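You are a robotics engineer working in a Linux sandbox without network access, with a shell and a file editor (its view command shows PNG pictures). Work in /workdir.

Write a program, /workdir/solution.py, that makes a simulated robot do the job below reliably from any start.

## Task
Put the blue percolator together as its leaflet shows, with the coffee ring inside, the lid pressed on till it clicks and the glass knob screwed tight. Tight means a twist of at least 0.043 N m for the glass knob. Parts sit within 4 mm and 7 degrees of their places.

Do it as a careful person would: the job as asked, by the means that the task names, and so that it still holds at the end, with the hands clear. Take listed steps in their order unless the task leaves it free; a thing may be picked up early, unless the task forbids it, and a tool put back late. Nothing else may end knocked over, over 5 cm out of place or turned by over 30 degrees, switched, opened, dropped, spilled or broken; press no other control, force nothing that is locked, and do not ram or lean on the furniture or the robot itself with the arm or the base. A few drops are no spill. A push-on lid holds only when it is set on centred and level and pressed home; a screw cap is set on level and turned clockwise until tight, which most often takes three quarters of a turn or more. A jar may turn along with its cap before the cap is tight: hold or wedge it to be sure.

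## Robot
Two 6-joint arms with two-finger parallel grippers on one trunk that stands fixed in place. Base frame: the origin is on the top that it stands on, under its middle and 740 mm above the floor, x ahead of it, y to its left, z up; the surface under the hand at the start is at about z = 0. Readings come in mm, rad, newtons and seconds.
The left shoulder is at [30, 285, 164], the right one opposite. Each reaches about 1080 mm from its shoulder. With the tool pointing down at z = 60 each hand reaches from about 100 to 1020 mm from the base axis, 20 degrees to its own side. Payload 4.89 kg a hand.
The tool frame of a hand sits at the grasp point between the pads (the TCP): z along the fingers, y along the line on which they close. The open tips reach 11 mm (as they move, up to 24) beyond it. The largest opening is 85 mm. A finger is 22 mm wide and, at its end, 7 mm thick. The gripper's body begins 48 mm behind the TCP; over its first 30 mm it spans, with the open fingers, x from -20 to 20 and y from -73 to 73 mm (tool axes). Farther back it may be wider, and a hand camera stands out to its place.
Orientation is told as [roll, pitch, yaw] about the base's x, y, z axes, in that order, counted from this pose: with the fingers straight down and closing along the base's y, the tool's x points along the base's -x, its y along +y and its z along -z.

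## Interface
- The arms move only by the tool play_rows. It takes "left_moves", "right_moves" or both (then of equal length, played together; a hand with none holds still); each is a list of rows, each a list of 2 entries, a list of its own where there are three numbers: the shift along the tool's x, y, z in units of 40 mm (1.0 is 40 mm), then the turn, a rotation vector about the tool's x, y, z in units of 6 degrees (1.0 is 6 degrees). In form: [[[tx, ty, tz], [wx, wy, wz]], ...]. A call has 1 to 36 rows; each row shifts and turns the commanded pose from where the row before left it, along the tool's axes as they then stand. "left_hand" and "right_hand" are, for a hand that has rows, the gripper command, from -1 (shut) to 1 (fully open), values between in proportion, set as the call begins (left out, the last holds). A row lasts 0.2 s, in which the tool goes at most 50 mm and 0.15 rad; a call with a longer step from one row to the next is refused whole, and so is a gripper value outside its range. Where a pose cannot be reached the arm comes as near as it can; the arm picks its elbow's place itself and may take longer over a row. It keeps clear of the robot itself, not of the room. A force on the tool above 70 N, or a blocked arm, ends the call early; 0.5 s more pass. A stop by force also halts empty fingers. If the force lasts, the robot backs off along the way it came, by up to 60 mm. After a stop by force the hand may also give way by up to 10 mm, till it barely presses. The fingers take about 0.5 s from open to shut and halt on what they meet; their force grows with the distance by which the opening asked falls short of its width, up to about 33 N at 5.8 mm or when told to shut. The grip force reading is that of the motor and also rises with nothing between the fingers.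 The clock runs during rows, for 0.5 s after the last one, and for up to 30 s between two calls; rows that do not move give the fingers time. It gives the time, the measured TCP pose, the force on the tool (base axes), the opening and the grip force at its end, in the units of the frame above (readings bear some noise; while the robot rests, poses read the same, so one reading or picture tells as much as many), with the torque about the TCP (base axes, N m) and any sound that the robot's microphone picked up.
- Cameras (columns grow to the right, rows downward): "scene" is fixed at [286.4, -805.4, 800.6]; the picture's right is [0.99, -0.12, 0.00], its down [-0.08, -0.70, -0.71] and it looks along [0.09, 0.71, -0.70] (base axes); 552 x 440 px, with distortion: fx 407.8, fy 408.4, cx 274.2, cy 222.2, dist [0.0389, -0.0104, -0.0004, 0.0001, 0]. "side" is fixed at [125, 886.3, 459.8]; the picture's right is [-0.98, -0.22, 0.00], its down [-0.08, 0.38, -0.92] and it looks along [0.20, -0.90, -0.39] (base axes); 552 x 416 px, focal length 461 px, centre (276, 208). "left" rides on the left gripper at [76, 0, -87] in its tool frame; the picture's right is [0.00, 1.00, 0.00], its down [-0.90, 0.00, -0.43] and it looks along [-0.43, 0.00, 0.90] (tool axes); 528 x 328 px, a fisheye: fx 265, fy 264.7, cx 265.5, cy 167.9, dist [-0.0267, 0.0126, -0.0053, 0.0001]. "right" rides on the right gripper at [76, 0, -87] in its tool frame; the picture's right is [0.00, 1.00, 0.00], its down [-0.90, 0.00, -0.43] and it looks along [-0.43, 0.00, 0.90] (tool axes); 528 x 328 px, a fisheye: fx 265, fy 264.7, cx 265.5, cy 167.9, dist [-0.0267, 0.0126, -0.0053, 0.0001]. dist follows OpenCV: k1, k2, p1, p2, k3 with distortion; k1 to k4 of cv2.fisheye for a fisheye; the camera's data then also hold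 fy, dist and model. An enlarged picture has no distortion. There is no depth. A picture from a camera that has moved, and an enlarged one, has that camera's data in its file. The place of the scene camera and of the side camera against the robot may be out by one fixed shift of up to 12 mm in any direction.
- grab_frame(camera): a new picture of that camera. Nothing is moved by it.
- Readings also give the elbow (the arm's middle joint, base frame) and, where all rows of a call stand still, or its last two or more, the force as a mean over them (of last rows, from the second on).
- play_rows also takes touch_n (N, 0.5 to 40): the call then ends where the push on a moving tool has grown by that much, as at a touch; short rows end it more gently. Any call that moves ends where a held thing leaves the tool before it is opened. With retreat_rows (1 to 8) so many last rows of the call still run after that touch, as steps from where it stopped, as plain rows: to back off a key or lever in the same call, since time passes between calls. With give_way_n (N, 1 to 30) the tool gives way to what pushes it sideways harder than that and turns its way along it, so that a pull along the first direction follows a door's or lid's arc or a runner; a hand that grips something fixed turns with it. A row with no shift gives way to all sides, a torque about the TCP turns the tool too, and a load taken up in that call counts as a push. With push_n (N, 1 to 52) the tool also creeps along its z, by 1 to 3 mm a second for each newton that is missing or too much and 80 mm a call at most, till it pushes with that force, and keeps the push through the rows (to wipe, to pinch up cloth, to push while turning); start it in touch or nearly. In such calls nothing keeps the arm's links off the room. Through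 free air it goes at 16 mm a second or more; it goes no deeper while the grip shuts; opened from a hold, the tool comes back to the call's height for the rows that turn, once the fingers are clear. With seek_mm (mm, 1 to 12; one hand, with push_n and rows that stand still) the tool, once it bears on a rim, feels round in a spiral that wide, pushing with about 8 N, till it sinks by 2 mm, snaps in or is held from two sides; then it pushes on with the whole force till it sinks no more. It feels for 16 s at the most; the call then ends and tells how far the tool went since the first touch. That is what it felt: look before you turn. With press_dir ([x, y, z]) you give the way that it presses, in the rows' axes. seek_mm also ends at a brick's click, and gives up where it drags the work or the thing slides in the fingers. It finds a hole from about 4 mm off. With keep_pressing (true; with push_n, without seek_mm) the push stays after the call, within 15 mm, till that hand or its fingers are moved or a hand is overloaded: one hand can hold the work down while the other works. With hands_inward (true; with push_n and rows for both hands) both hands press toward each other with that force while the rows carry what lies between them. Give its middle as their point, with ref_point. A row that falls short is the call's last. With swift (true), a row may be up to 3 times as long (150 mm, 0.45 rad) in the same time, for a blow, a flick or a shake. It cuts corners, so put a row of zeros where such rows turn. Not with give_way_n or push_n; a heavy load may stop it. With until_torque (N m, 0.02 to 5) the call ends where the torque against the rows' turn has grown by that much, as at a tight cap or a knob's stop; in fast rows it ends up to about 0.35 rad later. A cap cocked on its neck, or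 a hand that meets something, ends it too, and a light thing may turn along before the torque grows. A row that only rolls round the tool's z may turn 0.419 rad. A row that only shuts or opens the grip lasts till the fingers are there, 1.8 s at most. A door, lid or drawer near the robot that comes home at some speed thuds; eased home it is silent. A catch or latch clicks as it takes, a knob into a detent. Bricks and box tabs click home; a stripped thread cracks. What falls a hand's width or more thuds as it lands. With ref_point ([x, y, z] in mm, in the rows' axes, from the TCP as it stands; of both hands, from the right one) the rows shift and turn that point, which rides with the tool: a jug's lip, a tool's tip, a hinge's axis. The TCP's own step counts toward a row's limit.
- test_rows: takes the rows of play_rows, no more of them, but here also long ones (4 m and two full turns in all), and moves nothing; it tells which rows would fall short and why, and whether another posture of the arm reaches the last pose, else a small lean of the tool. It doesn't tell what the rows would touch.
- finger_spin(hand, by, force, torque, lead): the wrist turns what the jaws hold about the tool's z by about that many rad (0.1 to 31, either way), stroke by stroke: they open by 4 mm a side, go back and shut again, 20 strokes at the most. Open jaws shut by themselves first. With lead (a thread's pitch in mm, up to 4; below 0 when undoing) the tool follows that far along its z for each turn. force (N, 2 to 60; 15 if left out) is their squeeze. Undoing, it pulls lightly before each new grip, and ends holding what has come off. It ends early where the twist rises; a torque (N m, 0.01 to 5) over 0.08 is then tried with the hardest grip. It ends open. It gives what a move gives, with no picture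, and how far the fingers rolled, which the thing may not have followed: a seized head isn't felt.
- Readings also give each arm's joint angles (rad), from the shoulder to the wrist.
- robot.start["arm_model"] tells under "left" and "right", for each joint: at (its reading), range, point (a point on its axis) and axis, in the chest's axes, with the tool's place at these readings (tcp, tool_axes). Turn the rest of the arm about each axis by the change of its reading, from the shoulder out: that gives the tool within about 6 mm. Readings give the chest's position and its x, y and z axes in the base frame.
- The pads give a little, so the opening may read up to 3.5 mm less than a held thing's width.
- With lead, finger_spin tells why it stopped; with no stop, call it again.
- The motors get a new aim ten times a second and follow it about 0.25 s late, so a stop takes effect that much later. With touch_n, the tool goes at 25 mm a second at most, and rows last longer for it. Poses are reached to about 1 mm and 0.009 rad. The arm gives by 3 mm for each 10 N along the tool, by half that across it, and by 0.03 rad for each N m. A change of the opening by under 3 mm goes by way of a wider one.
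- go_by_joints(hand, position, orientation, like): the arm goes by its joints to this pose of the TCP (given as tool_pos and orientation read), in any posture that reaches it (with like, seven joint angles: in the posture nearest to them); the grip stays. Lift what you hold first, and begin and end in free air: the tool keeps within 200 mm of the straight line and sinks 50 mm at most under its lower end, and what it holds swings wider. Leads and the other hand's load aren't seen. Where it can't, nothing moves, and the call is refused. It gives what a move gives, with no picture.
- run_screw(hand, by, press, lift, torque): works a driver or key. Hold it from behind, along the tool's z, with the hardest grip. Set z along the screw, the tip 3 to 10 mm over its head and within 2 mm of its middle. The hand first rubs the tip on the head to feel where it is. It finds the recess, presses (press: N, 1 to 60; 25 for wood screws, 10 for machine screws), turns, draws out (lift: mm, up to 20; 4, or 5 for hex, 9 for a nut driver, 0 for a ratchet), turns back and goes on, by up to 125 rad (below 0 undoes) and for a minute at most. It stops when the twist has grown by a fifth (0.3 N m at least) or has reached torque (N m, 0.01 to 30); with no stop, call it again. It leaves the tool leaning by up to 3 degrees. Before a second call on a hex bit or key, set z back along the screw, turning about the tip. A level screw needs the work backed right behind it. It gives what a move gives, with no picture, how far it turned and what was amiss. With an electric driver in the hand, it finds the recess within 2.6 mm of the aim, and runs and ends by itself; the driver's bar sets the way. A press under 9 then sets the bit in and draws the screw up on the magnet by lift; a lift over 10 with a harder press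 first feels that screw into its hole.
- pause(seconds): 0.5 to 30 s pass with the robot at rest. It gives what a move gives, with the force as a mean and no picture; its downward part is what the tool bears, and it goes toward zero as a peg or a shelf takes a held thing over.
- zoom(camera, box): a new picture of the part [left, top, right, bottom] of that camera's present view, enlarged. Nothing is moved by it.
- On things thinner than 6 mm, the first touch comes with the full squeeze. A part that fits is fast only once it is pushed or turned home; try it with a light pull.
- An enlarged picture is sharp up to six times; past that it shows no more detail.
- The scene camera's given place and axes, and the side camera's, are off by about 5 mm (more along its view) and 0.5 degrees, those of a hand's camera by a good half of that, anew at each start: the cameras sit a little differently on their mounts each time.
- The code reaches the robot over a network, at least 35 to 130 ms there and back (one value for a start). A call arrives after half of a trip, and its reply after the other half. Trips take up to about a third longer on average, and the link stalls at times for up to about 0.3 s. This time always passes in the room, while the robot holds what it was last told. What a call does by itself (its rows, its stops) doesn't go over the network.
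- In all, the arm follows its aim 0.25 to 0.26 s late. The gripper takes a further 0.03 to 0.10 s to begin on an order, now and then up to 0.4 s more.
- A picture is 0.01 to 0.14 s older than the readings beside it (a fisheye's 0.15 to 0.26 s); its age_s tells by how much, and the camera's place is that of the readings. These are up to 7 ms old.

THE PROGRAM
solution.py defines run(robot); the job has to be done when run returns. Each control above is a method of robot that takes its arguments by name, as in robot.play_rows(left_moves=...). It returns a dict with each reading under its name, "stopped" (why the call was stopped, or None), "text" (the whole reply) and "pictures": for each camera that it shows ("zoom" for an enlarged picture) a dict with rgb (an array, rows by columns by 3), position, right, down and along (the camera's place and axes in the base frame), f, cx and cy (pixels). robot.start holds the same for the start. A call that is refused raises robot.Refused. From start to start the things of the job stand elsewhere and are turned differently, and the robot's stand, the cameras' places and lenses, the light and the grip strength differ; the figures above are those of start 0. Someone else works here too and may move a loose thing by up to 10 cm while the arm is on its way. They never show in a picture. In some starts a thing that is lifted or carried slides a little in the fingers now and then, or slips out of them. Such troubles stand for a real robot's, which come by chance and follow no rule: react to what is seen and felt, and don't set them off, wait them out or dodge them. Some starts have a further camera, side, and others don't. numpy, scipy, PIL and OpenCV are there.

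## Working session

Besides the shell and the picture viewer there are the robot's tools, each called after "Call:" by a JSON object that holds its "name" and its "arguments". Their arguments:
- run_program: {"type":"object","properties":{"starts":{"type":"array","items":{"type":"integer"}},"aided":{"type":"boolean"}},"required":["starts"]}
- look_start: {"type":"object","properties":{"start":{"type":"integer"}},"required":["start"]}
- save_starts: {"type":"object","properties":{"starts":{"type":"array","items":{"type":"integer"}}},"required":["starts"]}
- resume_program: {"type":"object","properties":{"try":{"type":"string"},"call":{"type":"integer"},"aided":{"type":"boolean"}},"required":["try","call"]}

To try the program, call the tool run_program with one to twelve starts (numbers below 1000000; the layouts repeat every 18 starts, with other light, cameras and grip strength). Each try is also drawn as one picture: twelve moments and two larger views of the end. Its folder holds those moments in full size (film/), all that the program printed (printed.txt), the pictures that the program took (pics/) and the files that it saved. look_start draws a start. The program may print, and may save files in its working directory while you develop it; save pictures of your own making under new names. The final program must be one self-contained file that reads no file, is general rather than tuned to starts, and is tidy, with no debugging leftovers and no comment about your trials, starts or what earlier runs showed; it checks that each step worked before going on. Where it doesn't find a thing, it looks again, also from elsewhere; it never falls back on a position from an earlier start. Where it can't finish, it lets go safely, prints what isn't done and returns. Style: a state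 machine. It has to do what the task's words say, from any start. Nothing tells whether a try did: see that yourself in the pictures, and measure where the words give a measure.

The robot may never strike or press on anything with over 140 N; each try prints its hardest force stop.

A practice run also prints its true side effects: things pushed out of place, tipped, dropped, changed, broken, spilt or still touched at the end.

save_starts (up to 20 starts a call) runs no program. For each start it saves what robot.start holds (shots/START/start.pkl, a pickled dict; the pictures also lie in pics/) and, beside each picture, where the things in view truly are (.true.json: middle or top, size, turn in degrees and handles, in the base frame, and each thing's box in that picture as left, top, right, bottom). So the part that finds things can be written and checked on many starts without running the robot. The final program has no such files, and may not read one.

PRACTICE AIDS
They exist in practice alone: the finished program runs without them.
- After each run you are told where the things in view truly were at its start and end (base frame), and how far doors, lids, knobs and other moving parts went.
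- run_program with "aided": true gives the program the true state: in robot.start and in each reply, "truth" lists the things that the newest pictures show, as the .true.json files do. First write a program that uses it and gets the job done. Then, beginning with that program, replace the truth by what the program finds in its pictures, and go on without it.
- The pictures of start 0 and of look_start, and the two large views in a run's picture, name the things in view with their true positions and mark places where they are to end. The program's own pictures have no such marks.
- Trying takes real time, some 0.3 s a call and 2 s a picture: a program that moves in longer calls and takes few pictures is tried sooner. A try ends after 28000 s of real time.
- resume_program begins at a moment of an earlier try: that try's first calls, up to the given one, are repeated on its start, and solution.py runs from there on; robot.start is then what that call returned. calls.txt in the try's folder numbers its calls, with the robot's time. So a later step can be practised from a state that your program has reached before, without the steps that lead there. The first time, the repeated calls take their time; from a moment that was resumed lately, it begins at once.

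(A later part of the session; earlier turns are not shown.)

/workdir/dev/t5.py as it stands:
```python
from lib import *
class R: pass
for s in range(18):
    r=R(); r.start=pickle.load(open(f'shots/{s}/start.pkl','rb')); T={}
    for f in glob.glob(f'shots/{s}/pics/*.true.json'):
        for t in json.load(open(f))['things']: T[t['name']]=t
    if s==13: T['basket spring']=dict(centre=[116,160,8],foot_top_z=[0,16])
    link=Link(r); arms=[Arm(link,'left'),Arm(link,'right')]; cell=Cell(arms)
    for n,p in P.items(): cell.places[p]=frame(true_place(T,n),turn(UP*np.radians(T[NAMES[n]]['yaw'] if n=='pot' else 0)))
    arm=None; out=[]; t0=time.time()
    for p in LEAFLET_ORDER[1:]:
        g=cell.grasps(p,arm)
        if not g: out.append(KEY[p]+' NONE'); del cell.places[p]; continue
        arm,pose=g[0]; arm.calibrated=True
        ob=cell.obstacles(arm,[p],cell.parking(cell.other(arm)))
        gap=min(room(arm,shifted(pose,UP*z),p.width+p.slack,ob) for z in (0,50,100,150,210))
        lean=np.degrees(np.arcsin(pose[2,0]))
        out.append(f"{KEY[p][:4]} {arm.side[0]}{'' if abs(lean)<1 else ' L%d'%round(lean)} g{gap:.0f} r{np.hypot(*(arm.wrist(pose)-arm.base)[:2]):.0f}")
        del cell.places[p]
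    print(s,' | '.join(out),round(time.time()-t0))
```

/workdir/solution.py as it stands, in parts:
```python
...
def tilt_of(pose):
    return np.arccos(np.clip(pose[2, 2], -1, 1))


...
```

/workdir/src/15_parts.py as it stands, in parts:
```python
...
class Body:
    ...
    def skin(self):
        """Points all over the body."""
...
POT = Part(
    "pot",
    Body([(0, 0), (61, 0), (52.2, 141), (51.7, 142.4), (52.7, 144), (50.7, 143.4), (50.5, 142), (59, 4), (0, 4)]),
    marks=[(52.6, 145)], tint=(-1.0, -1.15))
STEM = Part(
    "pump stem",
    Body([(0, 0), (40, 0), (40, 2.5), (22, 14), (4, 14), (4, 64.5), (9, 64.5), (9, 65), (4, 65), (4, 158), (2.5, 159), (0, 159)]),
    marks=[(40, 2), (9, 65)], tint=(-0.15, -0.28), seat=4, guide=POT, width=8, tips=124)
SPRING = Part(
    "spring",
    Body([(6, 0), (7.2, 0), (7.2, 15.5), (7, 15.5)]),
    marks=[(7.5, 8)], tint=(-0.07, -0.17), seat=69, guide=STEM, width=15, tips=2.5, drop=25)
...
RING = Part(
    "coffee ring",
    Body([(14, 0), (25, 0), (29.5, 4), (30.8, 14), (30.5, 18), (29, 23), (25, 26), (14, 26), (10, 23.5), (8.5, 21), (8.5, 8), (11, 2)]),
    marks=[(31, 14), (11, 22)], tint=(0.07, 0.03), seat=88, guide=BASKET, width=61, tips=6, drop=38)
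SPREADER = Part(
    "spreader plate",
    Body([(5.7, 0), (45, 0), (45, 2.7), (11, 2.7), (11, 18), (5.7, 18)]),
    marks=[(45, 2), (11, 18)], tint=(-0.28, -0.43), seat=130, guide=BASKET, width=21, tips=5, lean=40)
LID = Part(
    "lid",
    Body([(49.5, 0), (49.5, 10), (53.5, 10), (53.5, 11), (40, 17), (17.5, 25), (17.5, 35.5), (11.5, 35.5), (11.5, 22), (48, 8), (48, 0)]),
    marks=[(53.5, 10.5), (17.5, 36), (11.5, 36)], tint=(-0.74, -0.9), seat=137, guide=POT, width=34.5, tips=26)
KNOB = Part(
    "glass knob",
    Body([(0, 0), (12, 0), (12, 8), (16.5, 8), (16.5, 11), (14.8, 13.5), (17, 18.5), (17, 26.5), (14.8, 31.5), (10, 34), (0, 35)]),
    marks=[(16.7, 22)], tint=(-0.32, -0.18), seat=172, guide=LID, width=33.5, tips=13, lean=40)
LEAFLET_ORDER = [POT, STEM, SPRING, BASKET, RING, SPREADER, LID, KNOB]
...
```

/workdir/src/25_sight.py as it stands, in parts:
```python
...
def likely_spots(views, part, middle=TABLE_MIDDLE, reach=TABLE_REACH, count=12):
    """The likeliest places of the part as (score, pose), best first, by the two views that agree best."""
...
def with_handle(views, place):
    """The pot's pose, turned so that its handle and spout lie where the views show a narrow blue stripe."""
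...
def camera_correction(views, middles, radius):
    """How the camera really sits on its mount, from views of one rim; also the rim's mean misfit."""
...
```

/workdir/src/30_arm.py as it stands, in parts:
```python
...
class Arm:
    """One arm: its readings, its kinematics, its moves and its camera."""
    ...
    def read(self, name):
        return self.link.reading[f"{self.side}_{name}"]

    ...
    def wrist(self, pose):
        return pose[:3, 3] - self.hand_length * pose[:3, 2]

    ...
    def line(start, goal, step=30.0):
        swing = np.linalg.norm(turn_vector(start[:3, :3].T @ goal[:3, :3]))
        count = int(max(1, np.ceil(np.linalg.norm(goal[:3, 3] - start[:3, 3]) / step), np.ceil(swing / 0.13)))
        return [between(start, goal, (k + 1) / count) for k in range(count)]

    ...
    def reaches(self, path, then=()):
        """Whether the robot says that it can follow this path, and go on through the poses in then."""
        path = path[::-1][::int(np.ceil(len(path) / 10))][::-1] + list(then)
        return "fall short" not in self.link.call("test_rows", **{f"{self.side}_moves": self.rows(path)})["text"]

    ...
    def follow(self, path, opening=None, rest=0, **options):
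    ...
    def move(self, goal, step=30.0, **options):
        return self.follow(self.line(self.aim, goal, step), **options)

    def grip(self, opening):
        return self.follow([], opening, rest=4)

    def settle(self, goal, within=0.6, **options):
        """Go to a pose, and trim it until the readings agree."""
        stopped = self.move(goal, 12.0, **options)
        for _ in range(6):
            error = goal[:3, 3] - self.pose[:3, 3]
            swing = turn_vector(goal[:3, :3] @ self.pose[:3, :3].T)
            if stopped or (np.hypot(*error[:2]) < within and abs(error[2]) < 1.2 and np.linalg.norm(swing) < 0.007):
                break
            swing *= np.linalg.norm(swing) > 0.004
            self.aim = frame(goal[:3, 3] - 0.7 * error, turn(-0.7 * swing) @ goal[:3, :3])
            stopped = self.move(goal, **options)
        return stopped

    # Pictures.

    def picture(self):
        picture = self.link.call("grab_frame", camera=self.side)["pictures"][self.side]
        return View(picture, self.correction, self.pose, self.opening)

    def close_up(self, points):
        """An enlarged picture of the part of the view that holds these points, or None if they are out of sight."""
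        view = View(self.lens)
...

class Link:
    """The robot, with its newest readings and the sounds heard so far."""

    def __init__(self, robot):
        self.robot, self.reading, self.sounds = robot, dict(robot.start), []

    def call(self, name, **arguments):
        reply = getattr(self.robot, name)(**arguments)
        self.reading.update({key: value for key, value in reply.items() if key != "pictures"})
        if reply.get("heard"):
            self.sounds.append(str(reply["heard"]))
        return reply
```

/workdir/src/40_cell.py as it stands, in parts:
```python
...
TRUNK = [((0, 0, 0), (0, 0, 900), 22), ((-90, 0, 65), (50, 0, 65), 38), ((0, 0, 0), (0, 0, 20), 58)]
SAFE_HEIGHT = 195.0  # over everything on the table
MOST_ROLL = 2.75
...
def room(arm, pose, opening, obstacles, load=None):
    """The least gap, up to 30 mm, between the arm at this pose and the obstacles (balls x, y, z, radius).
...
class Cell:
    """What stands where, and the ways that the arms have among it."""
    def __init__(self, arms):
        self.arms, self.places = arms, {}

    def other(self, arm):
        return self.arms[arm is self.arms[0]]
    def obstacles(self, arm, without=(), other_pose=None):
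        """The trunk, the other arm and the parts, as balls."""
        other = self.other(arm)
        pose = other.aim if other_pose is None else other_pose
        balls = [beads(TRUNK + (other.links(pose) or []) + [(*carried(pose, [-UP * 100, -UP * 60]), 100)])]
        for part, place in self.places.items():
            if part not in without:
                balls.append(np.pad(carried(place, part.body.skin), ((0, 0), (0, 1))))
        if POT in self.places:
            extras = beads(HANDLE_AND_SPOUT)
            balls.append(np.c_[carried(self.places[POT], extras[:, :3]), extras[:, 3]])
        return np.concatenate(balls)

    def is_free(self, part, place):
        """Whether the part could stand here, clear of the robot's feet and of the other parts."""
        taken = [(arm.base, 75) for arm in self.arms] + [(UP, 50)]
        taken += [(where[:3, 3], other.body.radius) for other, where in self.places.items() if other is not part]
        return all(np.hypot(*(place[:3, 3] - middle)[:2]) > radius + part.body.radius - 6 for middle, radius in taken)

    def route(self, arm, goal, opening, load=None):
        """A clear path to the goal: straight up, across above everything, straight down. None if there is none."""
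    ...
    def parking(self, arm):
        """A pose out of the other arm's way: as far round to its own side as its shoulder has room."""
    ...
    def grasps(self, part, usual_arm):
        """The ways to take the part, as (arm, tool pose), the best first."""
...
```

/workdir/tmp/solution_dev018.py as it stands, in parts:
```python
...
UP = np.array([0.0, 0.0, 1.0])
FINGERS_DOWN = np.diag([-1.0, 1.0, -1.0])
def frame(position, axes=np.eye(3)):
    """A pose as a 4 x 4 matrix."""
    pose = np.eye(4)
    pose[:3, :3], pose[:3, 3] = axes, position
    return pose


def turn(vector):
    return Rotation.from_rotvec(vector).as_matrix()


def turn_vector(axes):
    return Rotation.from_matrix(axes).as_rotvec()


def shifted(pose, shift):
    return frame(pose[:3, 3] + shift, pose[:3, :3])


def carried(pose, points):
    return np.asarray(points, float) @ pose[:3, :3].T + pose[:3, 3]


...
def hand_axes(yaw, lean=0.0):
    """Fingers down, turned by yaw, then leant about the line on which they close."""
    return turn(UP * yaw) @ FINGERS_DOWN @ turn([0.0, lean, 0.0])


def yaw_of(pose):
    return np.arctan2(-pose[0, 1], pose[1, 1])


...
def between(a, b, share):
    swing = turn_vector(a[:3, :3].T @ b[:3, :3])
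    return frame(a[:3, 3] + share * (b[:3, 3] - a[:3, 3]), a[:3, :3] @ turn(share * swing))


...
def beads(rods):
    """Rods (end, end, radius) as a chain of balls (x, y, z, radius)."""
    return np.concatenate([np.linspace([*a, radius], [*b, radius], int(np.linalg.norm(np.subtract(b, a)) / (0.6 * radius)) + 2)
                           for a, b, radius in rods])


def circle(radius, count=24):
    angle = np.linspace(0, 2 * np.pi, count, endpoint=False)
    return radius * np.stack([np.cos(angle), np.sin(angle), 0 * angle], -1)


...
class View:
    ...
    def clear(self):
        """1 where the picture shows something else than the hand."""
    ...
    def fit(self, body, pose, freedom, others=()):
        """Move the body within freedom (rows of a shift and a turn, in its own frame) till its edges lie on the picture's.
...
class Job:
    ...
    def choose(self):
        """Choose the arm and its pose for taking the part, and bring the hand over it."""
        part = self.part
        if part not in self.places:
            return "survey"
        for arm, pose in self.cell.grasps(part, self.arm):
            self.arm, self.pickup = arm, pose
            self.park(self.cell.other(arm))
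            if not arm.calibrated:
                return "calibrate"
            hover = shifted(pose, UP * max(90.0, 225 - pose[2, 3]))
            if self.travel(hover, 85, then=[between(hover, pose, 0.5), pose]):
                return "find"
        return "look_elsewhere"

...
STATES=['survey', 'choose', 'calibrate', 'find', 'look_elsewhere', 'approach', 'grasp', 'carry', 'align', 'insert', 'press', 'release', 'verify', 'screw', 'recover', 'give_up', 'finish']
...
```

```bash
cd /workdir && cp -r src tmp/src_018 && cat > src/60_job.py <<'E'
# ------------------------------------------------------------------ the job

SURVEY_STOPS = [[(430, 280), (380, 30), (150, 150)],
                [(330, 460), (480, 130), (260, 60), (230, 280)],
                [(470, 400), (300, 180), (120, 90)]]
CALIBRATION_STOPS = [(-2.4, (0, 0, 85)), (-1.2, (35, 50, 190)), (0.0, (0, -45, 95)),
                     (0.7, (-50, 0, 190)), (1.6, (10, 45, 90)), (2.5, (30, -50, 180))]
FAIR_FIT, CLEAR_FIT, SURE_FIT = 0.33, 0.44, 0.54  # how well a part's edges must agree with a picture's
MOST_SETBACKS = 10                                # for one part
CLEAR_HEIGHT = 260.0                              # of the TCP, over the finished percolator
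ROD_TOP = STEM.seat + STEM.body.height
THREAD_DEPTH, THREAD_ANGLE = 6.0, 4 * np.pi
TWIST = 0.13                                      # N m: three times what counts as tight, to stand out from the noise


def shifts(*vectors):
    """Freedom for a fit: shifts along these vectors."""
    return [[*vector, 0, 0, 0] for vector in vectors]


def sideways(reach):
    return shifts((reach, 0, 0), (0, reach, 0))


class Setback(Exception):
    """A step didn't work. Once the hand is clear the job goes on, in the state named by then if there is one."""

    def __init__(self, why, then=None):
        super().__init__(why)
        self.then = then


class Job:
    """The state machine. Each state is a method that returns the name of the next."""

    def __init__(self, robot):
        self.link = Link(robot)
        self.cell = Cell([Arm(self.link, "left"), Arm(self.link, "right")])
        self.places = self.cell.places
        self.stack = [POT]            # what is assembled
        self.spots = {}               # further places where a part may be
        self.arm = self.cell.arms[0]  # the arm at work
        self.pickup = None            # its pose for taking the next part
        self.home = None              # where that part may stand on the table
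        self.held = None              # its pose in the tool frame, while it is held
        self.fast = False             # whether it is pressed or screwed home
        self.turned = 0.0             # how far the knob is turned on
        self.surveys = 0
        self.setbacks = []

    def run(self):
        state = "survey"
        while state != "end":
            try:
                state = getattr(self, state)()
            except (Setback, self.link.robot.Refused) as why:
                print(f"{self.part.name}, {state}: {why}")
                self.setbacks.append(why)
                state = {"give_up": "finish", "finish": "end"}.get(state, "recover" if len(self.setbacks) <= MOST_SETBACKS else "give_up")

    @property
    def part(self):
        """The part whose turn it is."""
        return LEAFLET_ORDER[min(len(self.stack), len(LEAFLET_ORDER) - 1)]

    @property
    def load(self):
        return None if self.held is None else (self.part.body, self.held)

    @property
    def landmark(self):
        """The part that shows best where the percolator stands."""
        return LID if LID in self.stack else POT

    @property
    def seat(self):
        """The pose in which the part belongs."""
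        sunk = THREAD_DEPTH * np.clip(self.turned / THREAD_ANGLE, 0, 1)
        return frame([*self.places[self.part.guide][:2, 3], self.part.seat - sunk])

    @property
    def gripping(self):
        return abs(self.arm.opening - self.part.width) < 3.5

    @property
    def foot_height(self):
        return (self.arm.pose @ self.held)[2, 3]

    # Moving.

    def check(self, stopped=None):
        if self.held is not None and not self.gripping:
            raise Setback("it slipped out of the fingers")
        if stopped:
            raise Setback(stopped)

    def travel(self, goal, opening=None, arm=None, then=()):
        """Go to a pose over the top of everything, if there is a way there and on through the poses in then."""
        arm = arm or self.arm
        path = self.cell.route(arm, goal, max(arm.opening, opening or 0), self.load if arm is self.arm else None)
        if path is None or not arm.reaches(path, then):
            return False
        self.check(arm.follow(path, opening, rest=2))
        return True

    def park(self, arm):
        goal = self.cell.parking(arm)
        if np.linalg.norm(goal[:3, 3] - arm.aim[:3, 3]) > 20:
            self.travel(goal, arm=arm)

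    def lower(self, distance, force=4.0, step=5.0):
        """Go straight down till the hand feels this force. Returns whether it did."""
        stopped = self.arm.move(shifted(self.arm.aim, -UP * distance), step, touch_n=force)
        self.check()
        return stopped is not None

    def rise(self, distance):
        if distance > 0:
            self.check(self.arm.move(shifted(self.arm.aim, UP * distance), 15.0, rest=2))

    def close_on(self, pose):
        """Lower the open fingers round the part, down to this pose, and shut them on it."""
        self.lower(self.arm.aim[2, 3] - pose[2, 3])
        if np.linalg.norm(self.arm.pose[:3, 3] - pose[:3, 3]) > 3.5:
            raise Setback("the fingers didn't get round it")
        self.arm.grip(0)
        if not self.gripping:
            raise Setback("the fingers didn't close on it")

    def let_go(self, wider=14.0):
        """Open the fingers and lift the hand clear."""
        self.held = None
        self.arm.grip(self.arm.opening + (6.0 if self.arm.opening > 55 else wider))
        self.rise(CLEAR_HEIGHT - self.arm.aim[2, 3])

    def set_down(self):
        """Lower the held part till it rests, and let go."""
        self.lower(self.foot_height + 15)
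        self.places[self.part] = frame([*(self.arm.pose @ self.held)[:2, 3], 0.0])
        self.let_go()

    def holding(self, place, obstacles):
        """The tool's poses that hold the part upright at this place, the roomiest and nearest first."""
        arm = self.arm
        poses = [frame(place[:3, 3], turn(UP * yaw)) @ np.linalg.inv(self.held) for yaw in np.radians(np.arange(0, 360, 15))]
        return sorted((pose for pose in poses if abs(arm.roll(pose)) < MOST_ROLL - 0.2),
                      key=lambda pose: abs(arm.roll(pose) - arm.roll(arm.aim)) - min(12, room(arm, pose, self.part.width + 14, obstacles)))

    def carry_home(self):
        """Bring the held part over its spot on the table. Returns whether there was a way."""
        return any(self.travel(shifted(pose, UP * 25), then=[pose]) for pose in self.holding(self.home, self.cell.obstacles(self.arm))[:8])

    # Looking.

    def peek(self, axes):
        """The pose with these axes in which the camera looks into the pot, past the fingers and what they hold."""
        camera = self.places[POT][:3, 3] + UP * POT.body.height - 300 * axes[:, 2]
        return frame(camera - axes @ self.arm.mount[:3, 3], axes)

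    def in_the_way(self, part):
        """What may hide the part, as (body, pose)."""
        places = {other: self.places[other] for other in (*self.stack, self.part) if other in self.places}
        if self.held is not None:
            places[self.part] = self.arm.pose @ self.held
        return [(other.body, place) for other, place in places.items() if other is not part]

    def close_up(self, part, place, margin):
        points = carried(place, part.body.skin[part.body.skin[:, 2] >= (130 if part is POT else 0)])
        return self.arm.close_up(np.concatenate([points + shift for shift in circle(margin, 4)]))

    def match(self, view, part, place, freedom, least=CLEAR_FIT):
        """The part's pose near this place in the view, or None if the view doesn't show it there."""
        if view is None:
            return None
        pose, quality = view.fit(part.body, place, freedom, self.in_the_way(part))
        return pose if quality >= least else None

    def look(self, part, place, reach=10.0, least=CLEAR_FIT):
        """Look for the part close to this place. Returns the view, and its pose or None."""
        view = self.close_up(part, place, reach + 3)
        return view, self.match(view, part, place, sideways(reach), least)

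    def look_around(self, part, reach=10.0):
        """Look for the part where it was, then round about. Returns the view, and its pose or None."""
        last = self.places[part]
        view, place = self.look(part, last, reach)
        if place is None:
            wide = self.arm.picture()
            wide.pose = shifted(wide.pose, -UP * last[2, 3])
            spots = [spot for _, spot in likely_spots([wide], part, last[:2, 3], (170, 170))]
            for spot in [spot for spot in spots if part in self.stack or self.cell.is_free(part, spot)][:3]:
                view, place = self.look(part, frame([*spot[:2, 3], last[2, 3]], last[:3, :3]))
                if place is not None:
                    break
        return view, place

    def locate_percolator(self):
        """Update the places of all that is assembled. Returns the view."""
        view, place = self.look_around(self.landmark, 8.0)
        if place is None:
            raise Setback("the pot isn't where it was")
        shift = place[:3, 3] - self.places[self.landmark][:3, 3]
        for part in self.stack:
            self.places[part] = shifted(self.places[part], shift)
        return view

    def measure_hold(self):
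        """Update the part's pose in the fingers, where it may have slid or tipped."""
        part, place = self.part, self.arm.pose @ self.held
        freedom = shifts((0, 0, 9))
        if part is not SPRING:  # too small to show how far off it is
            freedom += shifts((3, 0, 0), (0, 1.5, 0))
        if part is STEM:        # long enough for a slight tilt to matter
            freedom += [[-0.03 * part.tips, 0, 0, 0, 0.03, 0]]
        place = self.match(self.close_up(part, place, 9), part, place, freedom, FAIR_FIT)
        if place is None:
            raise Setback("it sits askew in the fingers", then="put_back")
        self.held = np.linalg.inv(self.arm.pose) @ place

    # Turning the knob.

    def wrist_range(self):
        """The angles of the wrist, in clockwise order, at which the hand has room over the knob."""
        obstacles = self.cell.obstacles(self.arm, [KNOB])

        def free(rolls):
            return list(takewhile(lambda roll: room(self.arm, self.over_seat(roll), 60, obstacles) > 12, rolls))

        steps = np.arange(0.1, MOST_ROLL - 0.1, 0.1)
        return free(steps)[::-1] + [0.0] + free(-steps)

    def over_seat(self, roll):
        """The upright hand's pose for holding the part in its seat, at this angle of the wrist."""
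        return self.part.grasp(self.seat, self.arm.heading(frame(self.seat[:3, 3], FINGERS_DOWN)) + roll, 0.0)

    def take_in_seat(self, roll):
        """Shut the upright hand on the part where it sits."""
        part, arm = self.part, self.arm
        above = UP * (part.body.height - part.tips + 10)
        if not self.travel(shifted(self.over_seat(roll), above), part.width + part.slack, then=[self.over_seat(roll)]):
            raise Setback("no way to it")
        self.locate_percolator()
        self.check(arm.settle(shifted(self.over_seat(roll), above)))
        self.close_on(self.over_seat(roll))

    def stroke(self, rolls):
        """Turn the knob through these angles, pressing so that the pot stays put. Returns whether its twist ended that."""
        arm, stopped = self.arm, None
        self.take_in_seat(rolls[0])
        start = arm.roll(arm.pose)
        for first in range(1, len(rolls), 18):
            path = [frame(arm.aim[:3, 3], self.over_seat(roll)[:3, :3]) for roll in rolls[first:first + 18]]
            stopped = arm.follow(path, push_n=11, until_torque=TWIST)
            if stopped:
                break
        self.turned += start - arm.roll(arm.pose)
        self.places[KNOB] = self.seat
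        self.let_go(KNOB.slack)
        if stopped and "torque" not in stopped:
            raise Setback(stopped)
        return stopped is not None

    # States.

    def survey(self):
        """Look over the whole table with both hands and note where each loose part is likeliest."""
        if self.surveys == len(SURVEY_STOPS):
            self.setbacks.append(Setback("it isn't to be found where a hand can take it"))
            return "give_up"
        stops, views = SURVEY_STOPS[self.surveys], []
        self.surveys += 1
        for arm in self.cell.arms:
            other = self.cell.other(arm)
            if POT in self.places:
                self.park(other)
            else:
                self.travel(frame([430, other.sign * 286, 400], FINGERS_DOWN), arm=other)
            camera_down = hand_axes(0, np.arctan2(-arm.mount[0, 2], arm.mount[2, 2]))
            for x, y in stops:
                if self.travel(frame([x, arm.sign * y, 460] - camera_down @ arm.mount[:3, 3], camera_down), 85, arm):
                    views.append(arm.picture())
        sought = [part for part in LEAFLET_ORDER if part not in self.stack or len(self.stack) == 1]
        self.spots = {part: likely_spots(views, part) if views else [] for part in sought}
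        for part in sought:
            self.places.pop(part, None)
        for _, part, spot in sorted(((score, part, spot) for part in sought for score, spot in self.spots[part]), key=lambda s: -s[0]):
            if part not in self.places and self.cell.is_free(part, spot):
                self.places[part] = with_handle(views, spot) if part is POT else spot
        return "choose"

    def choose(self):
        """Choose the arm and its pose for taking the part, and bring the hand over it."""
        part = self.part
        if POT not in self.places or part not in self.places:
            return "survey"
        for arm, pose in self.cell.grasps(part, self.arm):
            self.arm, self.pickup = arm, pose
            self.park(self.cell.other(arm))
            if not arm.calibrated:
                return "calibrate"
            hover = shifted(pose, UP * max(90.0, 225 - pose[2, 3]))
            if self.travel(hover, 85, then=[between(hover, pose, 0.5), pose]):
                return "find"
        return "look_elsewhere"

    def calibrate(self):
        """Find how the hand's camera sits on its mount, by views of the percolator's rim from all round."""
        arm, landmark, views, middles = self.arm, self.landmark, [], []
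        radius, height = landmark.marks[0]
        for roll, spot in CALIBRATION_STOPS:
            middle = self.places[landmark][:3, 3] + UP * height
            axes = hand_axes(arm.heading(frame(middle, FINGERS_DOWN)) + roll)
            if any(self.travel(frame(middle - axes @ np.multiply(spot, [side, side, 1]), axes), 85) for side in (1, -1)):
                views.append(self.locate_percolator())
                middles.append(self.places[landmark][:3, 3] + UP * height)
        if len(views) < 4:
            raise Setback("too few views of the rim", then="survey")
        correction, misfit = camera_correction(views, middles, radius)
        if misfit > 0.4:
            raise Setback("the views of the rim don't agree")
        arm.correction, arm.calibrated = correction, True
        return "choose"

    def find(self):
        """From above, see that the part is there, or where it has gone."""
        part = self.part
        _, place = self.look_around(part)
        if place is None:
            return "look_elsewhere"
        shift, self.places[part] = place[:3, 3] - self.places[part][:3, 3], place
        self.pickup = shifted(self.pickup, shift)
        return "approach" if np.linalg.norm(shift) < 8 else "choose"

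    def look_elsewhere(self):
        """Try the part's next likeliest place, or survey anew."""
        part = self.part
        tried = self.places.pop(part)
        self.spots[part] = [(score, spot) for score, spot in self.spots.get(part, [])[:4] if score > 0.2
                            and np.linalg.norm(spot[:3, 3] - tried[:3, 3]) > 30 and self.cell.is_free(part, spot)]
        if not self.spots[part]:
            return "survey"
        self.places[part] = self.spots[part].pop(0)[1]
        return "choose"

    def approach(self):
        """Bring the fingertips just over the part and line them up by a close look."""
        part, arm = self.part, self.arm
        above = UP * (part.body.height - part.tips + 15)
        self.check(arm.move(shifted(self.pickup, above), 20.0, opening=85, rest=2))
        _, place = self.look(part, self.places[part], 5.0)
        if place is None:
            raise Setback("it isn't where it was", then="choose")
        self.pickup, self.places[part] = shifted(self.pickup, place[:3, 3] - self.places[part][:3, 3]), place
        self.check(arm.settle(shifted(self.pickup, above), opening=part.width + part.slack))
        return "grasp"

    def grasp(self):
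        """Take the part and lift it."""
        part, arm = self.part, self.arm
        self.close_on(self.pickup)
        place = frame(self.places.pop(part)[:3, 3], turn(UP * yaw_of(arm.pose)))
        self.held = np.linalg.inv(arm.pose) @ place
        self.held[1, 3] = 0.0
        self.surveys, self.turned, on_table = 0, 0.0, place[2, 3] < 2
        if on_table:
            self.home = place
        self.rise(25)
        return "carry" if on_table else "put_back"

    def carry(self):
        """Carry the part to where the camera sees the percolator past it, and measure both."""
        part, arm = self.part, self.arm
        obstacles = self.cell.obstacles(arm, [STEM, SPRING, RING, SPREADER, LID])
        poses = [pose for pose in self.holding(shifted(self.seat, UP * part.drop), obstacles)
                 if room(arm, self.peek(pose[:3, :3]), part.width, obstacles, self.load) > 10]
        if not any(self.travel(self.peek(pose[:3, :3]), then=[shifted(pose, UP * 120), pose]) for pose in poses[:8]):
            raise Setback("no way to the pot", then="put_back")
        self.measure_hold()
        view = self.locate_percolator()
        if part.guide is not self.landmark:
            place = self.match(view, part.guide, self.places[part.guide], sideways(3), FAIR_FIT)
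            if place is None:
                raise Setback(f"the {part.guide.name} doesn't show in the pot")
            self.places[part.guide] = place
        return "align"

    def align(self):
        """Hold the part upright and centred just over its way in."""
        arm = self.arm
        entry = max(self.places[part][2, 3] + part.body.height for part in self.stack)

        def over_entry(height):
            return frame([*self.seat[:2, 3], entry + height], turn(UP * yaw_of(arm.aim))) @ np.linalg.inv(self.held)

        high = over_entry(35)
        beside = frame([*high[:2, 3], max(arm.aim[2, 3] - 40, high[2, 3])], high[:3, :3])
        self.check(arm.follow(arm.line(arm.aim, beside) + arm.line(beside, high, 20.0), rest=2))
        self.measure_hold()
        if self.look(self.landmark, self.places[self.landmark], 2.0, FAIR_FIT)[1] is None:
            raise Setback("the pot isn't where it was", then="carry")
        self.check(arm.settle(over_entry(8)))
        return "insert"

    def insert(self):
        """Lower the part by touch, to its seat or to where it slides on alone, and let it go."""
        part = self.part
        touched = self.lower(self.foot_height - part.seat - (part.drop or -10), 2.5 if part is LID else 4.0)
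        short = self.foot_height - part.seat
        if part.drop:
            arrived = short < 50
        else:
            arrived = touched and -4 < short < (8.5 if part is LID else 4)
        if not arrived:
            raise Setback(f"it stopped {short:.0f} mm from its seat")
        self.rise(5 if touched and part.drop else 0)
        self.places[part] = self.seat
        self.let_go()
        return "verify"

    def verify(self):
        """See that the part sits where the leaflet shows it, if need be from further sides."""
        part, arm = self.part, self.arm
        arm.grip(85)
        _, place = self.look(part, self.seat, 4.0, SURE_FIT)
        heading = arm.heading(frame(self.seat[:3, 3], FINGERS_DOWN))
        for roll in (0.8, -0.8):
            if place is None and self.travel(shifted(self.peek(hand_axes(heading + roll)), -UP * 70)):
                self.locate_percolator()
                _, place = self.look(part, self.seat, 4.0, SURE_FIT)
        if place is None:
            self.places.pop(part, None)
            self.fast = False
            raise Setback("it doesn't show in its seat", then="survey")
        off_centre, self.places[part] = np.linalg.norm(place[:3, 3] - self.seat[:3, 3]), place
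        if off_centre > 3.0 and not (part.drop or self.fast or self.turned):
            raise Setback("it sits off centre", then="choose")
        if part in (LID, KNOB) and not self.fast:
            return "press" if part is LID else "screw"
        self.stack.append(part)
        self.setbacks, self.surveys, self.fast = [], 0, False
        return "finish" if part is KNOB else "choose"

    def press(self):
        """Take the lid again, now that it lies level on the rim, and press it home till it clicks."""
        arm = self.arm
        self.take_in_seat(arm.roll(arm.aim))
        for force in (20.0, 32.0):
            if not self.link.clicked:
                self.lower(16, force, 1.0)
        if not self.link.clicked:
            self.held = np.linalg.inv(self.over_seat(arm.roll(arm.pose))) @ frame(self.places.pop(LID)[:3, 3], turn(UP * yaw_of(arm.pose)))
            raise Setback("it didn't click", then="put_back")
        self.fast = True
        self.rise(0.25 * arm.read("ft_force")[2])
        self.let_go()
        return "verify"

    def screw(self):
        """Turn the knob clockwise in strokes till it is tight, and try that with a fresh grip."""
        rolls = self.wrist_range()
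        while self.turned < 2.5 * THREAD_ANGLE:
            if self.stroke(rolls) and self.stroke(list(np.linspace(rolls[0], rolls[0] - 0.6, 19))):
                self.fast = self.turned > 0.7 * THREAD_ANGLE
                break
        return "verify" if self.fast else "unscrew"

    def unscrew(self):
        """Turn a knob that binds, or won't take, off its thread again."""
        rolls = self.wrist_range()[::-1]
        self.turned = min(self.turned, THREAD_ANGLE)
        while self.turned > -0.5:
            if self.stroke(rolls[:int(10 * self.turned) + 10]):
                self.setbacks.append(Setback("it turns neither on nor off"))
                return "give_up"
        self.turned = 0.0
        raise Setback("it didn't go tight on its thread", then="choose")

    def put_back(self):
        """Stand the part on the table, to take it anew."""
        if not self.carry_home():
            raise Setback("no way to put it back", then="carry")
        self.set_down()
        return "choose"

    def recover(self):
        """Lift the hand clear, with the part if it still holds it, and take up the job where it now stands."""
        arm, part, then = self.arm, self.part, getattr(self.setbacks[-1], "then", None)
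        for each in self.cell.arms:
            each.aim = each.pose
        if self.held is not None and self.gripping:
            self.rise(SAFE_HEIGHT + 5 - self.foot_height)
            return then or ("carry" if len(self.setbacks) % 2 else "put_back")
        if self.held is not None:
            over_pot = np.hypot(*((arm.pose @ self.held) - self.seat)[:2, 3]) < POT.body.radius
            self.places.update({part: self.seat} if over_pot else {})
            then = None
        self.let_go(8.0)
        return then or ("verify" if part in self.places and self.places[part][2, 3] > 2 else "choose")

    def give_up(self):
        """Say what isn't done, and stand what is held on the table."""
        print(f"Not done: {', '.join(part.name for part in LEAFLET_ORDER if part not in self.stack)}. "
              f"The {self.part.name}: {self.setbacks[-1]}.")
        if self.held is not None and self.gripping:
            self.carry_home()
            self.set_down()
        return "finish"

    def finish(self):
        """Leave the hands open and clear."""
        self.let_go()
        self.rise(CLEAR_HEIGHT + 70 - self.arm.aim[2, 3])
        return "end"


def run(robot):
    Job(robot).run()
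E
python3 - <<'E'
s=open('/workdir/src/30_arm.py').read()
a=s.index('    def settle'); b=s.index('    # Pictures.')
s=s[:a]+'''    def settle(self, goal, **options):
        """Go to a pose, and trim it until the readings agree."""
        stopped = self.move(goal, 12.0, **options)
        for _ in range(6):
            error = goal[:3, 3] - self.pose[:3, 3]
            swing = turn_vector(goal[:3, :3] @ self.pose[:3, :3].T)
            if stopped or (np.hypot(*error[:2]) < 0.6 and abs(error[2]) < 1.2 and np.linalg.norm(swing) < 0.007):
                return stopped
            swing *= np.linalg.norm(swing) > 0.004
            self.aim = frame(goal[:3, 3] - 0.7 * error, turn(-0.7 * swing) @ goal[:3, :3])
            stopped = self.move(goal, **options)
        return stopped or ("the arm fell short" if np.linalg.norm(goal[:3, 3] - self.pose[:3, 3]) > 2 else None)

'''+s[b:]
a=s.index('class Link')
s=s[:a]+'''class Link:
    """The robot, with its newest readings."""

    def __init__(self, robot):
        self.robot, self.reading = robot, dict(robot.start)
        self.clicked = False  # whether a click was heard since this was last set back

    def call(self, name, **arguments):
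        reply = getattr(self.robot, name)(**arguments)
        self.reading.update({key: value for key, value in reply.items() if key != "pictures"})
        self.clicked |= any(sound in str(reply.get("heard")) for sound in ("snap", "click"))
        return reply
'''
open('/workdir/src/30_arm.py','w').write(s)
s=open('/workdir/src/60_job.py').read()
s=s.replace('''        part = self.part
        touched = self.lower(self.foot_height''','''        part, self.link.clicked = self.part, False
        touched = self.lower(self.foot_height''')
open('/workdir/src/60_job.py','w').write(s)
s=open('/workdir/src/40_cell.py').read()
s=s.replace('''        self.arms, self.places = arms, {}
''','''        self.arms, self.places = arms, {}
        self.far_edge = 0.0  # the farthest that a part has stood; beyond it the leaflet leans back
''')
s=s.replace('''        """The trunk, the other arm and the parts, as balls."""''','''        """The trunk, the other arm, the parts and the leaflet, as balls."""''')
s=s.replace('''        for part, place in self.places.items():
            if part not in without:''','''        for part, place in self.places.items():
            self.far_edge = max(self.far_edge, place[0, 3] + part.body.radius)
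            if part not in without:''')
s=s.replace('''            balls.append(np.c_[carried(self.places[POT], extras[:, :3]), extras[:, 3]])
''','''            balls.append(np.c_[carried(self.places[POT], extras[:, :3]), extras[:, 3]])
            balls.append(beads(LEAFLET) + [self.far_edge, 0, 0, 0])
''')
s=s.replace('''SAFE_HEIGHT =''','''LEAFLET = [((95 + 0.73 * z, -500, z), (95 + 0.73 * z, 500, z), 60) for z in (30, 90, 150, 210)]
SAFE_HEIGHT =''')
open('/workdir/src/40_cell.py','w').write(s)
E
cd dev && python3 t5.py
```

```text
0 stem l g30 r387 | spri l g30 r260 | bask l g30 r562 | ring l g30 r401 | spre l g30 r529 | lid r g30 r293 | knob r L20 g28 r264 4
1 stem l g25 r192 | spri l g30 r316 | bask l g30 r435 | ring l L10 g26 r240 | spre r L10 g25 r239 | lid r g30 r374 | knob r g30 r442 5
2 stem l g26 r196 | spri l g30 r277 | bask l g30 r340 | ring l g30 r420 | spre r L10 g22 r243 | lid r g30 r273 | knob r g24 r499 3
3 stem l g30 r419 | spri l L-10 g10 r341 | bask l g30 r439 | ring l L10 g28 r247 | spre r g30 r378 | lid r L10 g30 r254 | knob r g27 r414 5
4 stem l g30 r335 | spri l g30 r374 | bask l g23 r225 | ring l g30 r443 | spre r L10 g25 r246 | lid r g30 r302 | knob r g18 r407 4
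5 stem l g30 r347 | spri l g25 r445 | bask l g30 r415 | ring l L10 g30 r280 | spre l g26 r563 | lid l g30 r682 | knob r g30 r292 6
6 stem l g30 r363 | spri l g23 r259 | bask l g30 r486 | ring l g30 r328 | spre l g30 r343 | lid r g30 r431 | knob r g30 r529 3
7 stem l g30 r317 | spri l g13 r490 | bask l L10 g30 r217 | ring l g30 r402 | spre r L10 g30 r240 | lid r L20 g25 r247 | knob r L10 g28 r236 8
8 stem l g30 r245 | spri l g23 r415 | bask l g30 r459 | ring l L10 g30 r278 | spre r L10 g30 r276 | lid r g30 r374 | knob r g30 r281 4
9 stem l g30 r414 | spri l L10 g24 r237 | bask l g30 r514 | ring l g30 r348 | spre r g30 r253 | lid r g30 r298 | knob r L30 g27 r259 4
10 stem r g30 r436 | spri r g30 r467 | bask l g30 r232 | ring l g23 r281 | spre r L20 g24 r249 | lid r g30 r451 | knob r g30 r353 3
11 stem l g30 r280 | spri l L10 g30 r275 | bask l g30 r449 | ring l g30 r327 | spre l g30 r422 | lid r g30 r236 | knob r L20 g28 r252 4
12 stem l g30 r299 | spri l g27 r455 | bask l g28 r438 | ring l g30 r252 | spre l g30 r437 | lid r g30 r346 | knob r L30 g17 r243 5
13 stem r g30 r421 | spri l g30 r266 | bask l g30 r357 | ring l L10 g30 r241 | spre l g30 r474 | lid r g30 r369 | knob r g30 r267 4
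14 stem l g30 r437 | spri l g30 r291 | bask l L10 g30 r256 | ring l g30 r456 | spre l g30 r612 | lid l g30 r697 | knob r L10 g28 r250 4
15 stem l g30 r297 | spri l L10 g22 r268 | bask l g30 r271 | ring l g30 r355 | spre r g30 r298 | lid r L20 g30 r237 | knob r g30 r286 5
16 stem r g30 r550 | spri l L10 g25 r248 | bask l g30 r436 | ring l g27 r519 | spre r L10 g22 r245 | lid r g30 r403 | knob r g30 r247 5
17 stem l g30 r364 | spri l g30 r284 | bask l L10 g23 r222 | ring l g28 r366 | spre r L20 g26 r265 | lid r g30 r321 | knob r g22 r375 4
```

```bash
cd /workdir && python3 - <<'E'
s=open('src/60_job.py').read()
def rep(a,b):
    global s
    assert s.count(a)==1,(s.count(a),a); s=s.replace(a,b)
rep('''    @property
    def landmark(self):
        """The part that shows best where the percolator stands."""
        return LID if LID in self.stack else POT
''','''    @property
    def percolator(self):
        """The pot and the parts in it or on it, the one at work included."""
        return [part for part, place in self.places.items() if part is POT or place[2, 3] > 2]

    @property
    def landmark(self):
        """The part that shows best where the percolator stands."""
        return LID if LID in self.percolator else POT
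''')
rep('''        places = {other: self.places[other] for other in (*self.stack, self.part) if other in self.places}
''','''        places = {other: self.places[other] for other in self.percolator}
''')
rep('''        for part in self.stack:
            self.places[part] = shifted(self.places[part], shift)''','''        for part in self.percolator:
            self.places[part] = shifted(self.places[part], shift)''')
rep('''            for spot in [spot for spot in spots if part in self.stack or self.cell.is_free(part, spot)][:3]:''',
'''            for spot in [spot for spot in spots if part in self.percolator or self.cell.is_free(part, spot)][:3]:''')
rep('''                self.locate_percolator()
                _, place = self.look(part, self.seat, 4.0, SURE_FIT)''','''                _, place = self.look(part, self.seat, 8.0, SURE_FIT)''')
rep('''        part, self.link.clicked = self.part, False
''','''        part = self.part
''')
rep('''        self.surveys, self.turned, on_table = 0, 0.0, place[2, 3] < 2
        if on_table:
            self.home = place
        self.rise(25)
        return "carry" if on_table else "put_back"''','''        self.surveys, self.turned, self.link.clicked = 0, 0.0, False
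        self.rise(25)
        if place[2, 3] > 2:
            return "put_back"
        self.home = place
        return "carry"''')
rep('''"verify" if part in self.places and self.places[part][2, 3] > 2 else "choose")''','''"verify" if part in self.percolator else "choose")''')
rep('''        start = arm.roll(arm.pose)
        for first in range(1, len(rolls), 18):''','''        start, rolls = arm.roll(arm.pose), rolls[:1] * 3 + rolls
        for first in range(0, len(rolls), 18):''')
rep('''        self.rise(25)
        if place[2, 3] > 2:
            return "put_back"
        self.home = place
        return "carry"''','''        self.home = place if place[2, 3] < 2 else self.home
        self.rise(25)
        return "carry" if self.home is place else "put_back"''')
open('src/60_job.py','w').write(s)
E
cat > dev/hooks.py <<'E'

# ---- development hooks (never part of the final program)
import pickle, time, traceback, builtins, base64
_NAMES={'pot':'enamel percolator pot','pump stem':'pump stem','spring':'basket spring','basket':'coffee basket','coffee ring':'coffee filter ring','spreader plate':'spreader plate','lid':'percolator lid','glass knob':'glass knob'}
_T={}; _REC=[]; _SNAP={}; _S=dict(state='',calls=0,pics=0); _LOG=[]
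def log(*a): _LOG.append(' '.join(str(x) for x in a))
def print(*a): log('!!',*a); builtins.print(f"#{_S['calls']}",*a)
def _true(name):
    t=_T.get(_NAMES[name])
    if t is None: return None
    c=np.array(t['centre'],float)
    if name=='pot': y=np.radians(t['yaw']); c[:2]-=13.5*np.array([np.cos(y),np.sin(y)])
    c[2]=t['foot_top_z'][0]; return c
_call=Link.call
def _hook_call(self,name,**a):
    r=_call(self,name,**a); _S['calls']+=1
    if r.get('pictures'):
        for p in r['pictures'].values(): _S['pics']+=1; p['call']=_S['calls']
        if 'truth' in r:
            _S['fresh']={t['name'] for t in r['truth']}
            for t in r['truth']: _T[t['name']]=t
    if name=='test_rows':
        if 'fall short' in r['text']: log('   test_rows:',r['text'][:120].replace('\n',' '))
    elif name=='play_rows' and (r['stopped'] or r.get('heard') or 'touch_n' in a or 'push_n' in a):
        s='left' if 'left_moves' in a else 'right'
        log(f"   #{_S['calls']} p={np.round(r[s+'_tool_pos'],1).tolist()} F={r[s+'_ft_force']} Tz={r[s+'_torque'][2]} w={r[s+'_gripper_width']} {str(r['stopped']).replace('stopped in row','row').replace('the force on the tool changed by as much','TOUCH')[:50]} {r.get('heard','')}")
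    return r
Link.call=_hook_call
def _hook_match(self,view,part,place,freedom,least=CLEAR_FIT):
    if view is None: log('   no view'); return None
    others=self.in_the_way(part)
    pose,q=view.fit(part.body,place,freedom,others)
    t=_true(part.name) if _NAMES[part.name] in _S.get('fresh',()) else None
    hand=self.held is not None and part is self.part
    tt=_T.get(_NAMES[part.name],{}).get('tilt')
    log(f"   #{_S['calls']} fit {part.name}{' in hand' if hand else ''} q={q:.2f}{'' if q>=least else ' NO'} moved={np.round(pose[:3,3]-place[:3,3],1).tolist()} tilt={np.degrees(tilt_of(pose)):.1f}"+('' if t is None else f" err={np.round(pose[:3,3]-t,1).tolist()} true tilt {tt}"))
    _REC.append(dict(call=view.lens['call'],state=_S['state'],part=part.name,hand=hand,cam=view.pose,tool=view.tool,opening=view.opening,place=place,freedom=freedom,pose=pose,q=q,least=least,truth=t,tilt=tt,side=self.arm.side,
        thing=_T.get(_NAMES[part.name]),others=[([p.name for p in LEAFLET_ORDER if p.body is b][0],w) for b,w in others]))
    return pose if q>=least else None
Job.match=_hook_match
_cc=camera_correction
def camera_correction(*a):
    c,m=_cc(*a); log('   correction',c[:3,3].round(2),np.degrees(turn_vector(c[:3,:3])).round(2),'misfit',round(m,3)); return c,m
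def _snapshot(j):
    d={k:v for k,v in j.__dict__.items() if k not in ('link','cell','places','stack','spots','arm','setbacks','views')}
    arms=[{k:({kk:vv for kk,vv in v.items() if kk!='rgb'} if k=='lens' else v) for k,v in a.__dict__.items() if k!='link'} for a in j.cell.arms]
    return pickle.dumps(dict(d=d,arms=arms,places={p.name:w for p,w in j.places.items()},stack=len(j.stack),spots={p.name:w for p,w in j.spots.items()},
        arm=j.cell.arms.index(j.arm),setbacks=[(str(s),getattr(s,'then',None)) for s in j.setbacks],edge=j.cell.far_edge,clicked=j.link.clicked,
        reading={k:v for k,v in j.link.reading.items() if k not in ('pictures','truth')}))
def _restore(robot,blob):
    z=pickle.loads(blob); by={p.name:p for p in LEAFLET_ORDER}
    j=object.__new__(Job); j.__dict__.update(z['d']); j.link=Link(robot); j.link.clicked=z['clicked']
    j.link.reading={**z['reading'],**j.link.reading}
    arms=[]
    for d in z['arms']:
        a=object.__new__(Arm); a.__dict__.update(d); a.link=j.link; a.lens['rgb']=np.zeros((328,528,3),np.uint8); arms.append(a)
    j.cell=Cell(arms); j.cell.far_edge=z['edge']; j.places=j.cell.places; j.places.update({by[n]:w for n,w in z['places'].items()})
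    j.stack=LEAFLET_ORDER[:z['stack']]; j.spots={by[n]:w for n,w in z['spots'].items()}; j.arm=arms[z['arm']]; j.setbacks=[Setback(*s) for s in z['setbacks']]
    return j
def _wrap(name):
    f=getattr(Job,name)
    def g(self):
        if _S.get('jump'): return _S.pop('jump')
        _S['state']=name; t0=time.process_time()
        _SNAP[_S['calls']]=(name,_snapshot(self))
        log(f"#{_S['calls']} t={self.link.reading['t']:.0f} {name} {self.part.name}")
        if 'before' in globals():
            n=before(self,name)
            if n: return n
        n=f(self)
        if name=='survey':
            for p in LEAFLET_ORDER:
                if p in self.spots:
                    w=self.places.get(p); t=_true(p.name)
                    log('   ',p.name,None if w is None else w[:2,3].round(),[round(float(s),2) for s,_ in self.spots.get(p,[])[:3]],'' if t is None else f"true {t.round()} tilt {_T[_NAMES[p.name]]['tilt']}", (round(np.degrees(np.arctan2(w[1,0],w[0,0]))),_T.get(_NAMES['pot'],{}).get('yaw')) if p is POT and w is not None else '')
        if name=='choose' and n=='find': log(f"    {self.arm.side} lean {np.degrees(np.arcsin(self.pickup[2,0])):.0f} roll {self.arm.roll(self.pickup):.1f}")
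        if name=='screw': log('    turned',round(self.turned,2))
        if time.process_time()-t0>8: log('    cpu',round(time.process_time()-t0))
        return n
    setattr(Job,name,g)
for _n in STATES: _wrap(_n)
def run(robot):
    for t in robot.start.get('truth',[]): _T[t['name']]=t
    t0=time.time()
    try:
        if RESUME:
            _S['calls'],_S['jump'],blob=pickle.loads(base64.b64decode(RESUME)); _restore(robot,blob).run()
        else: Job(robot).run()
    except Exception: print(traceback.format_exc())
    builtins.print('calls',_S['calls'],'pics',_S['pics'],'real',round(time.time()-t0))
    pickle.dump(_REC,open('rec.pkl','wb')); pickle.dump(_SNAP,open('snap.pkl','wb')); open('log.txt','w').write('\n'.join(_LOG)+'\n')
E
cat > dev/build.sh <<'E'
#!/bin/bash
# build.sh final | dev [experiment.py] | resume TRY CALL [experiment.py]
cd /workdir
python3 - "$@" <<'P'
import sys,glob,re,pickle,base64
s='\n\n'.join(open(f).read().rstrip('\n')+'\n' for f in sorted(glob.glob('src/*.py')))
a=sys.argv[1:]
if a[0]!='final':
    states=re.findall(r'    def (\w+)\(self\):\n',s[s.index('    # States.'):]); res=None
    if a[0]=='resume':
        snaps=pickle.load(open(f'runs/{a[1]}/snap.pkl','rb')); c=int(a[2]); print('state',snaps[c][0])
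        res=base64.b64encode(pickle.dumps((c,*snaps[c])))
    s+=f"\nRESUME={res!r}\nSTATES={states}\n"+open('dev/hooks.py').read()
    if a[-1].endswith('.py'): s+='\n'+open(a[-1]).read()
open('solution.py','w').write(s); compile(s,'solution.py','exec')
P
E
dev/build.sh dev && python3 -m pyflakes solution.py 2>&1 | head
```

```text
python3.13: No module named pyflakes
```

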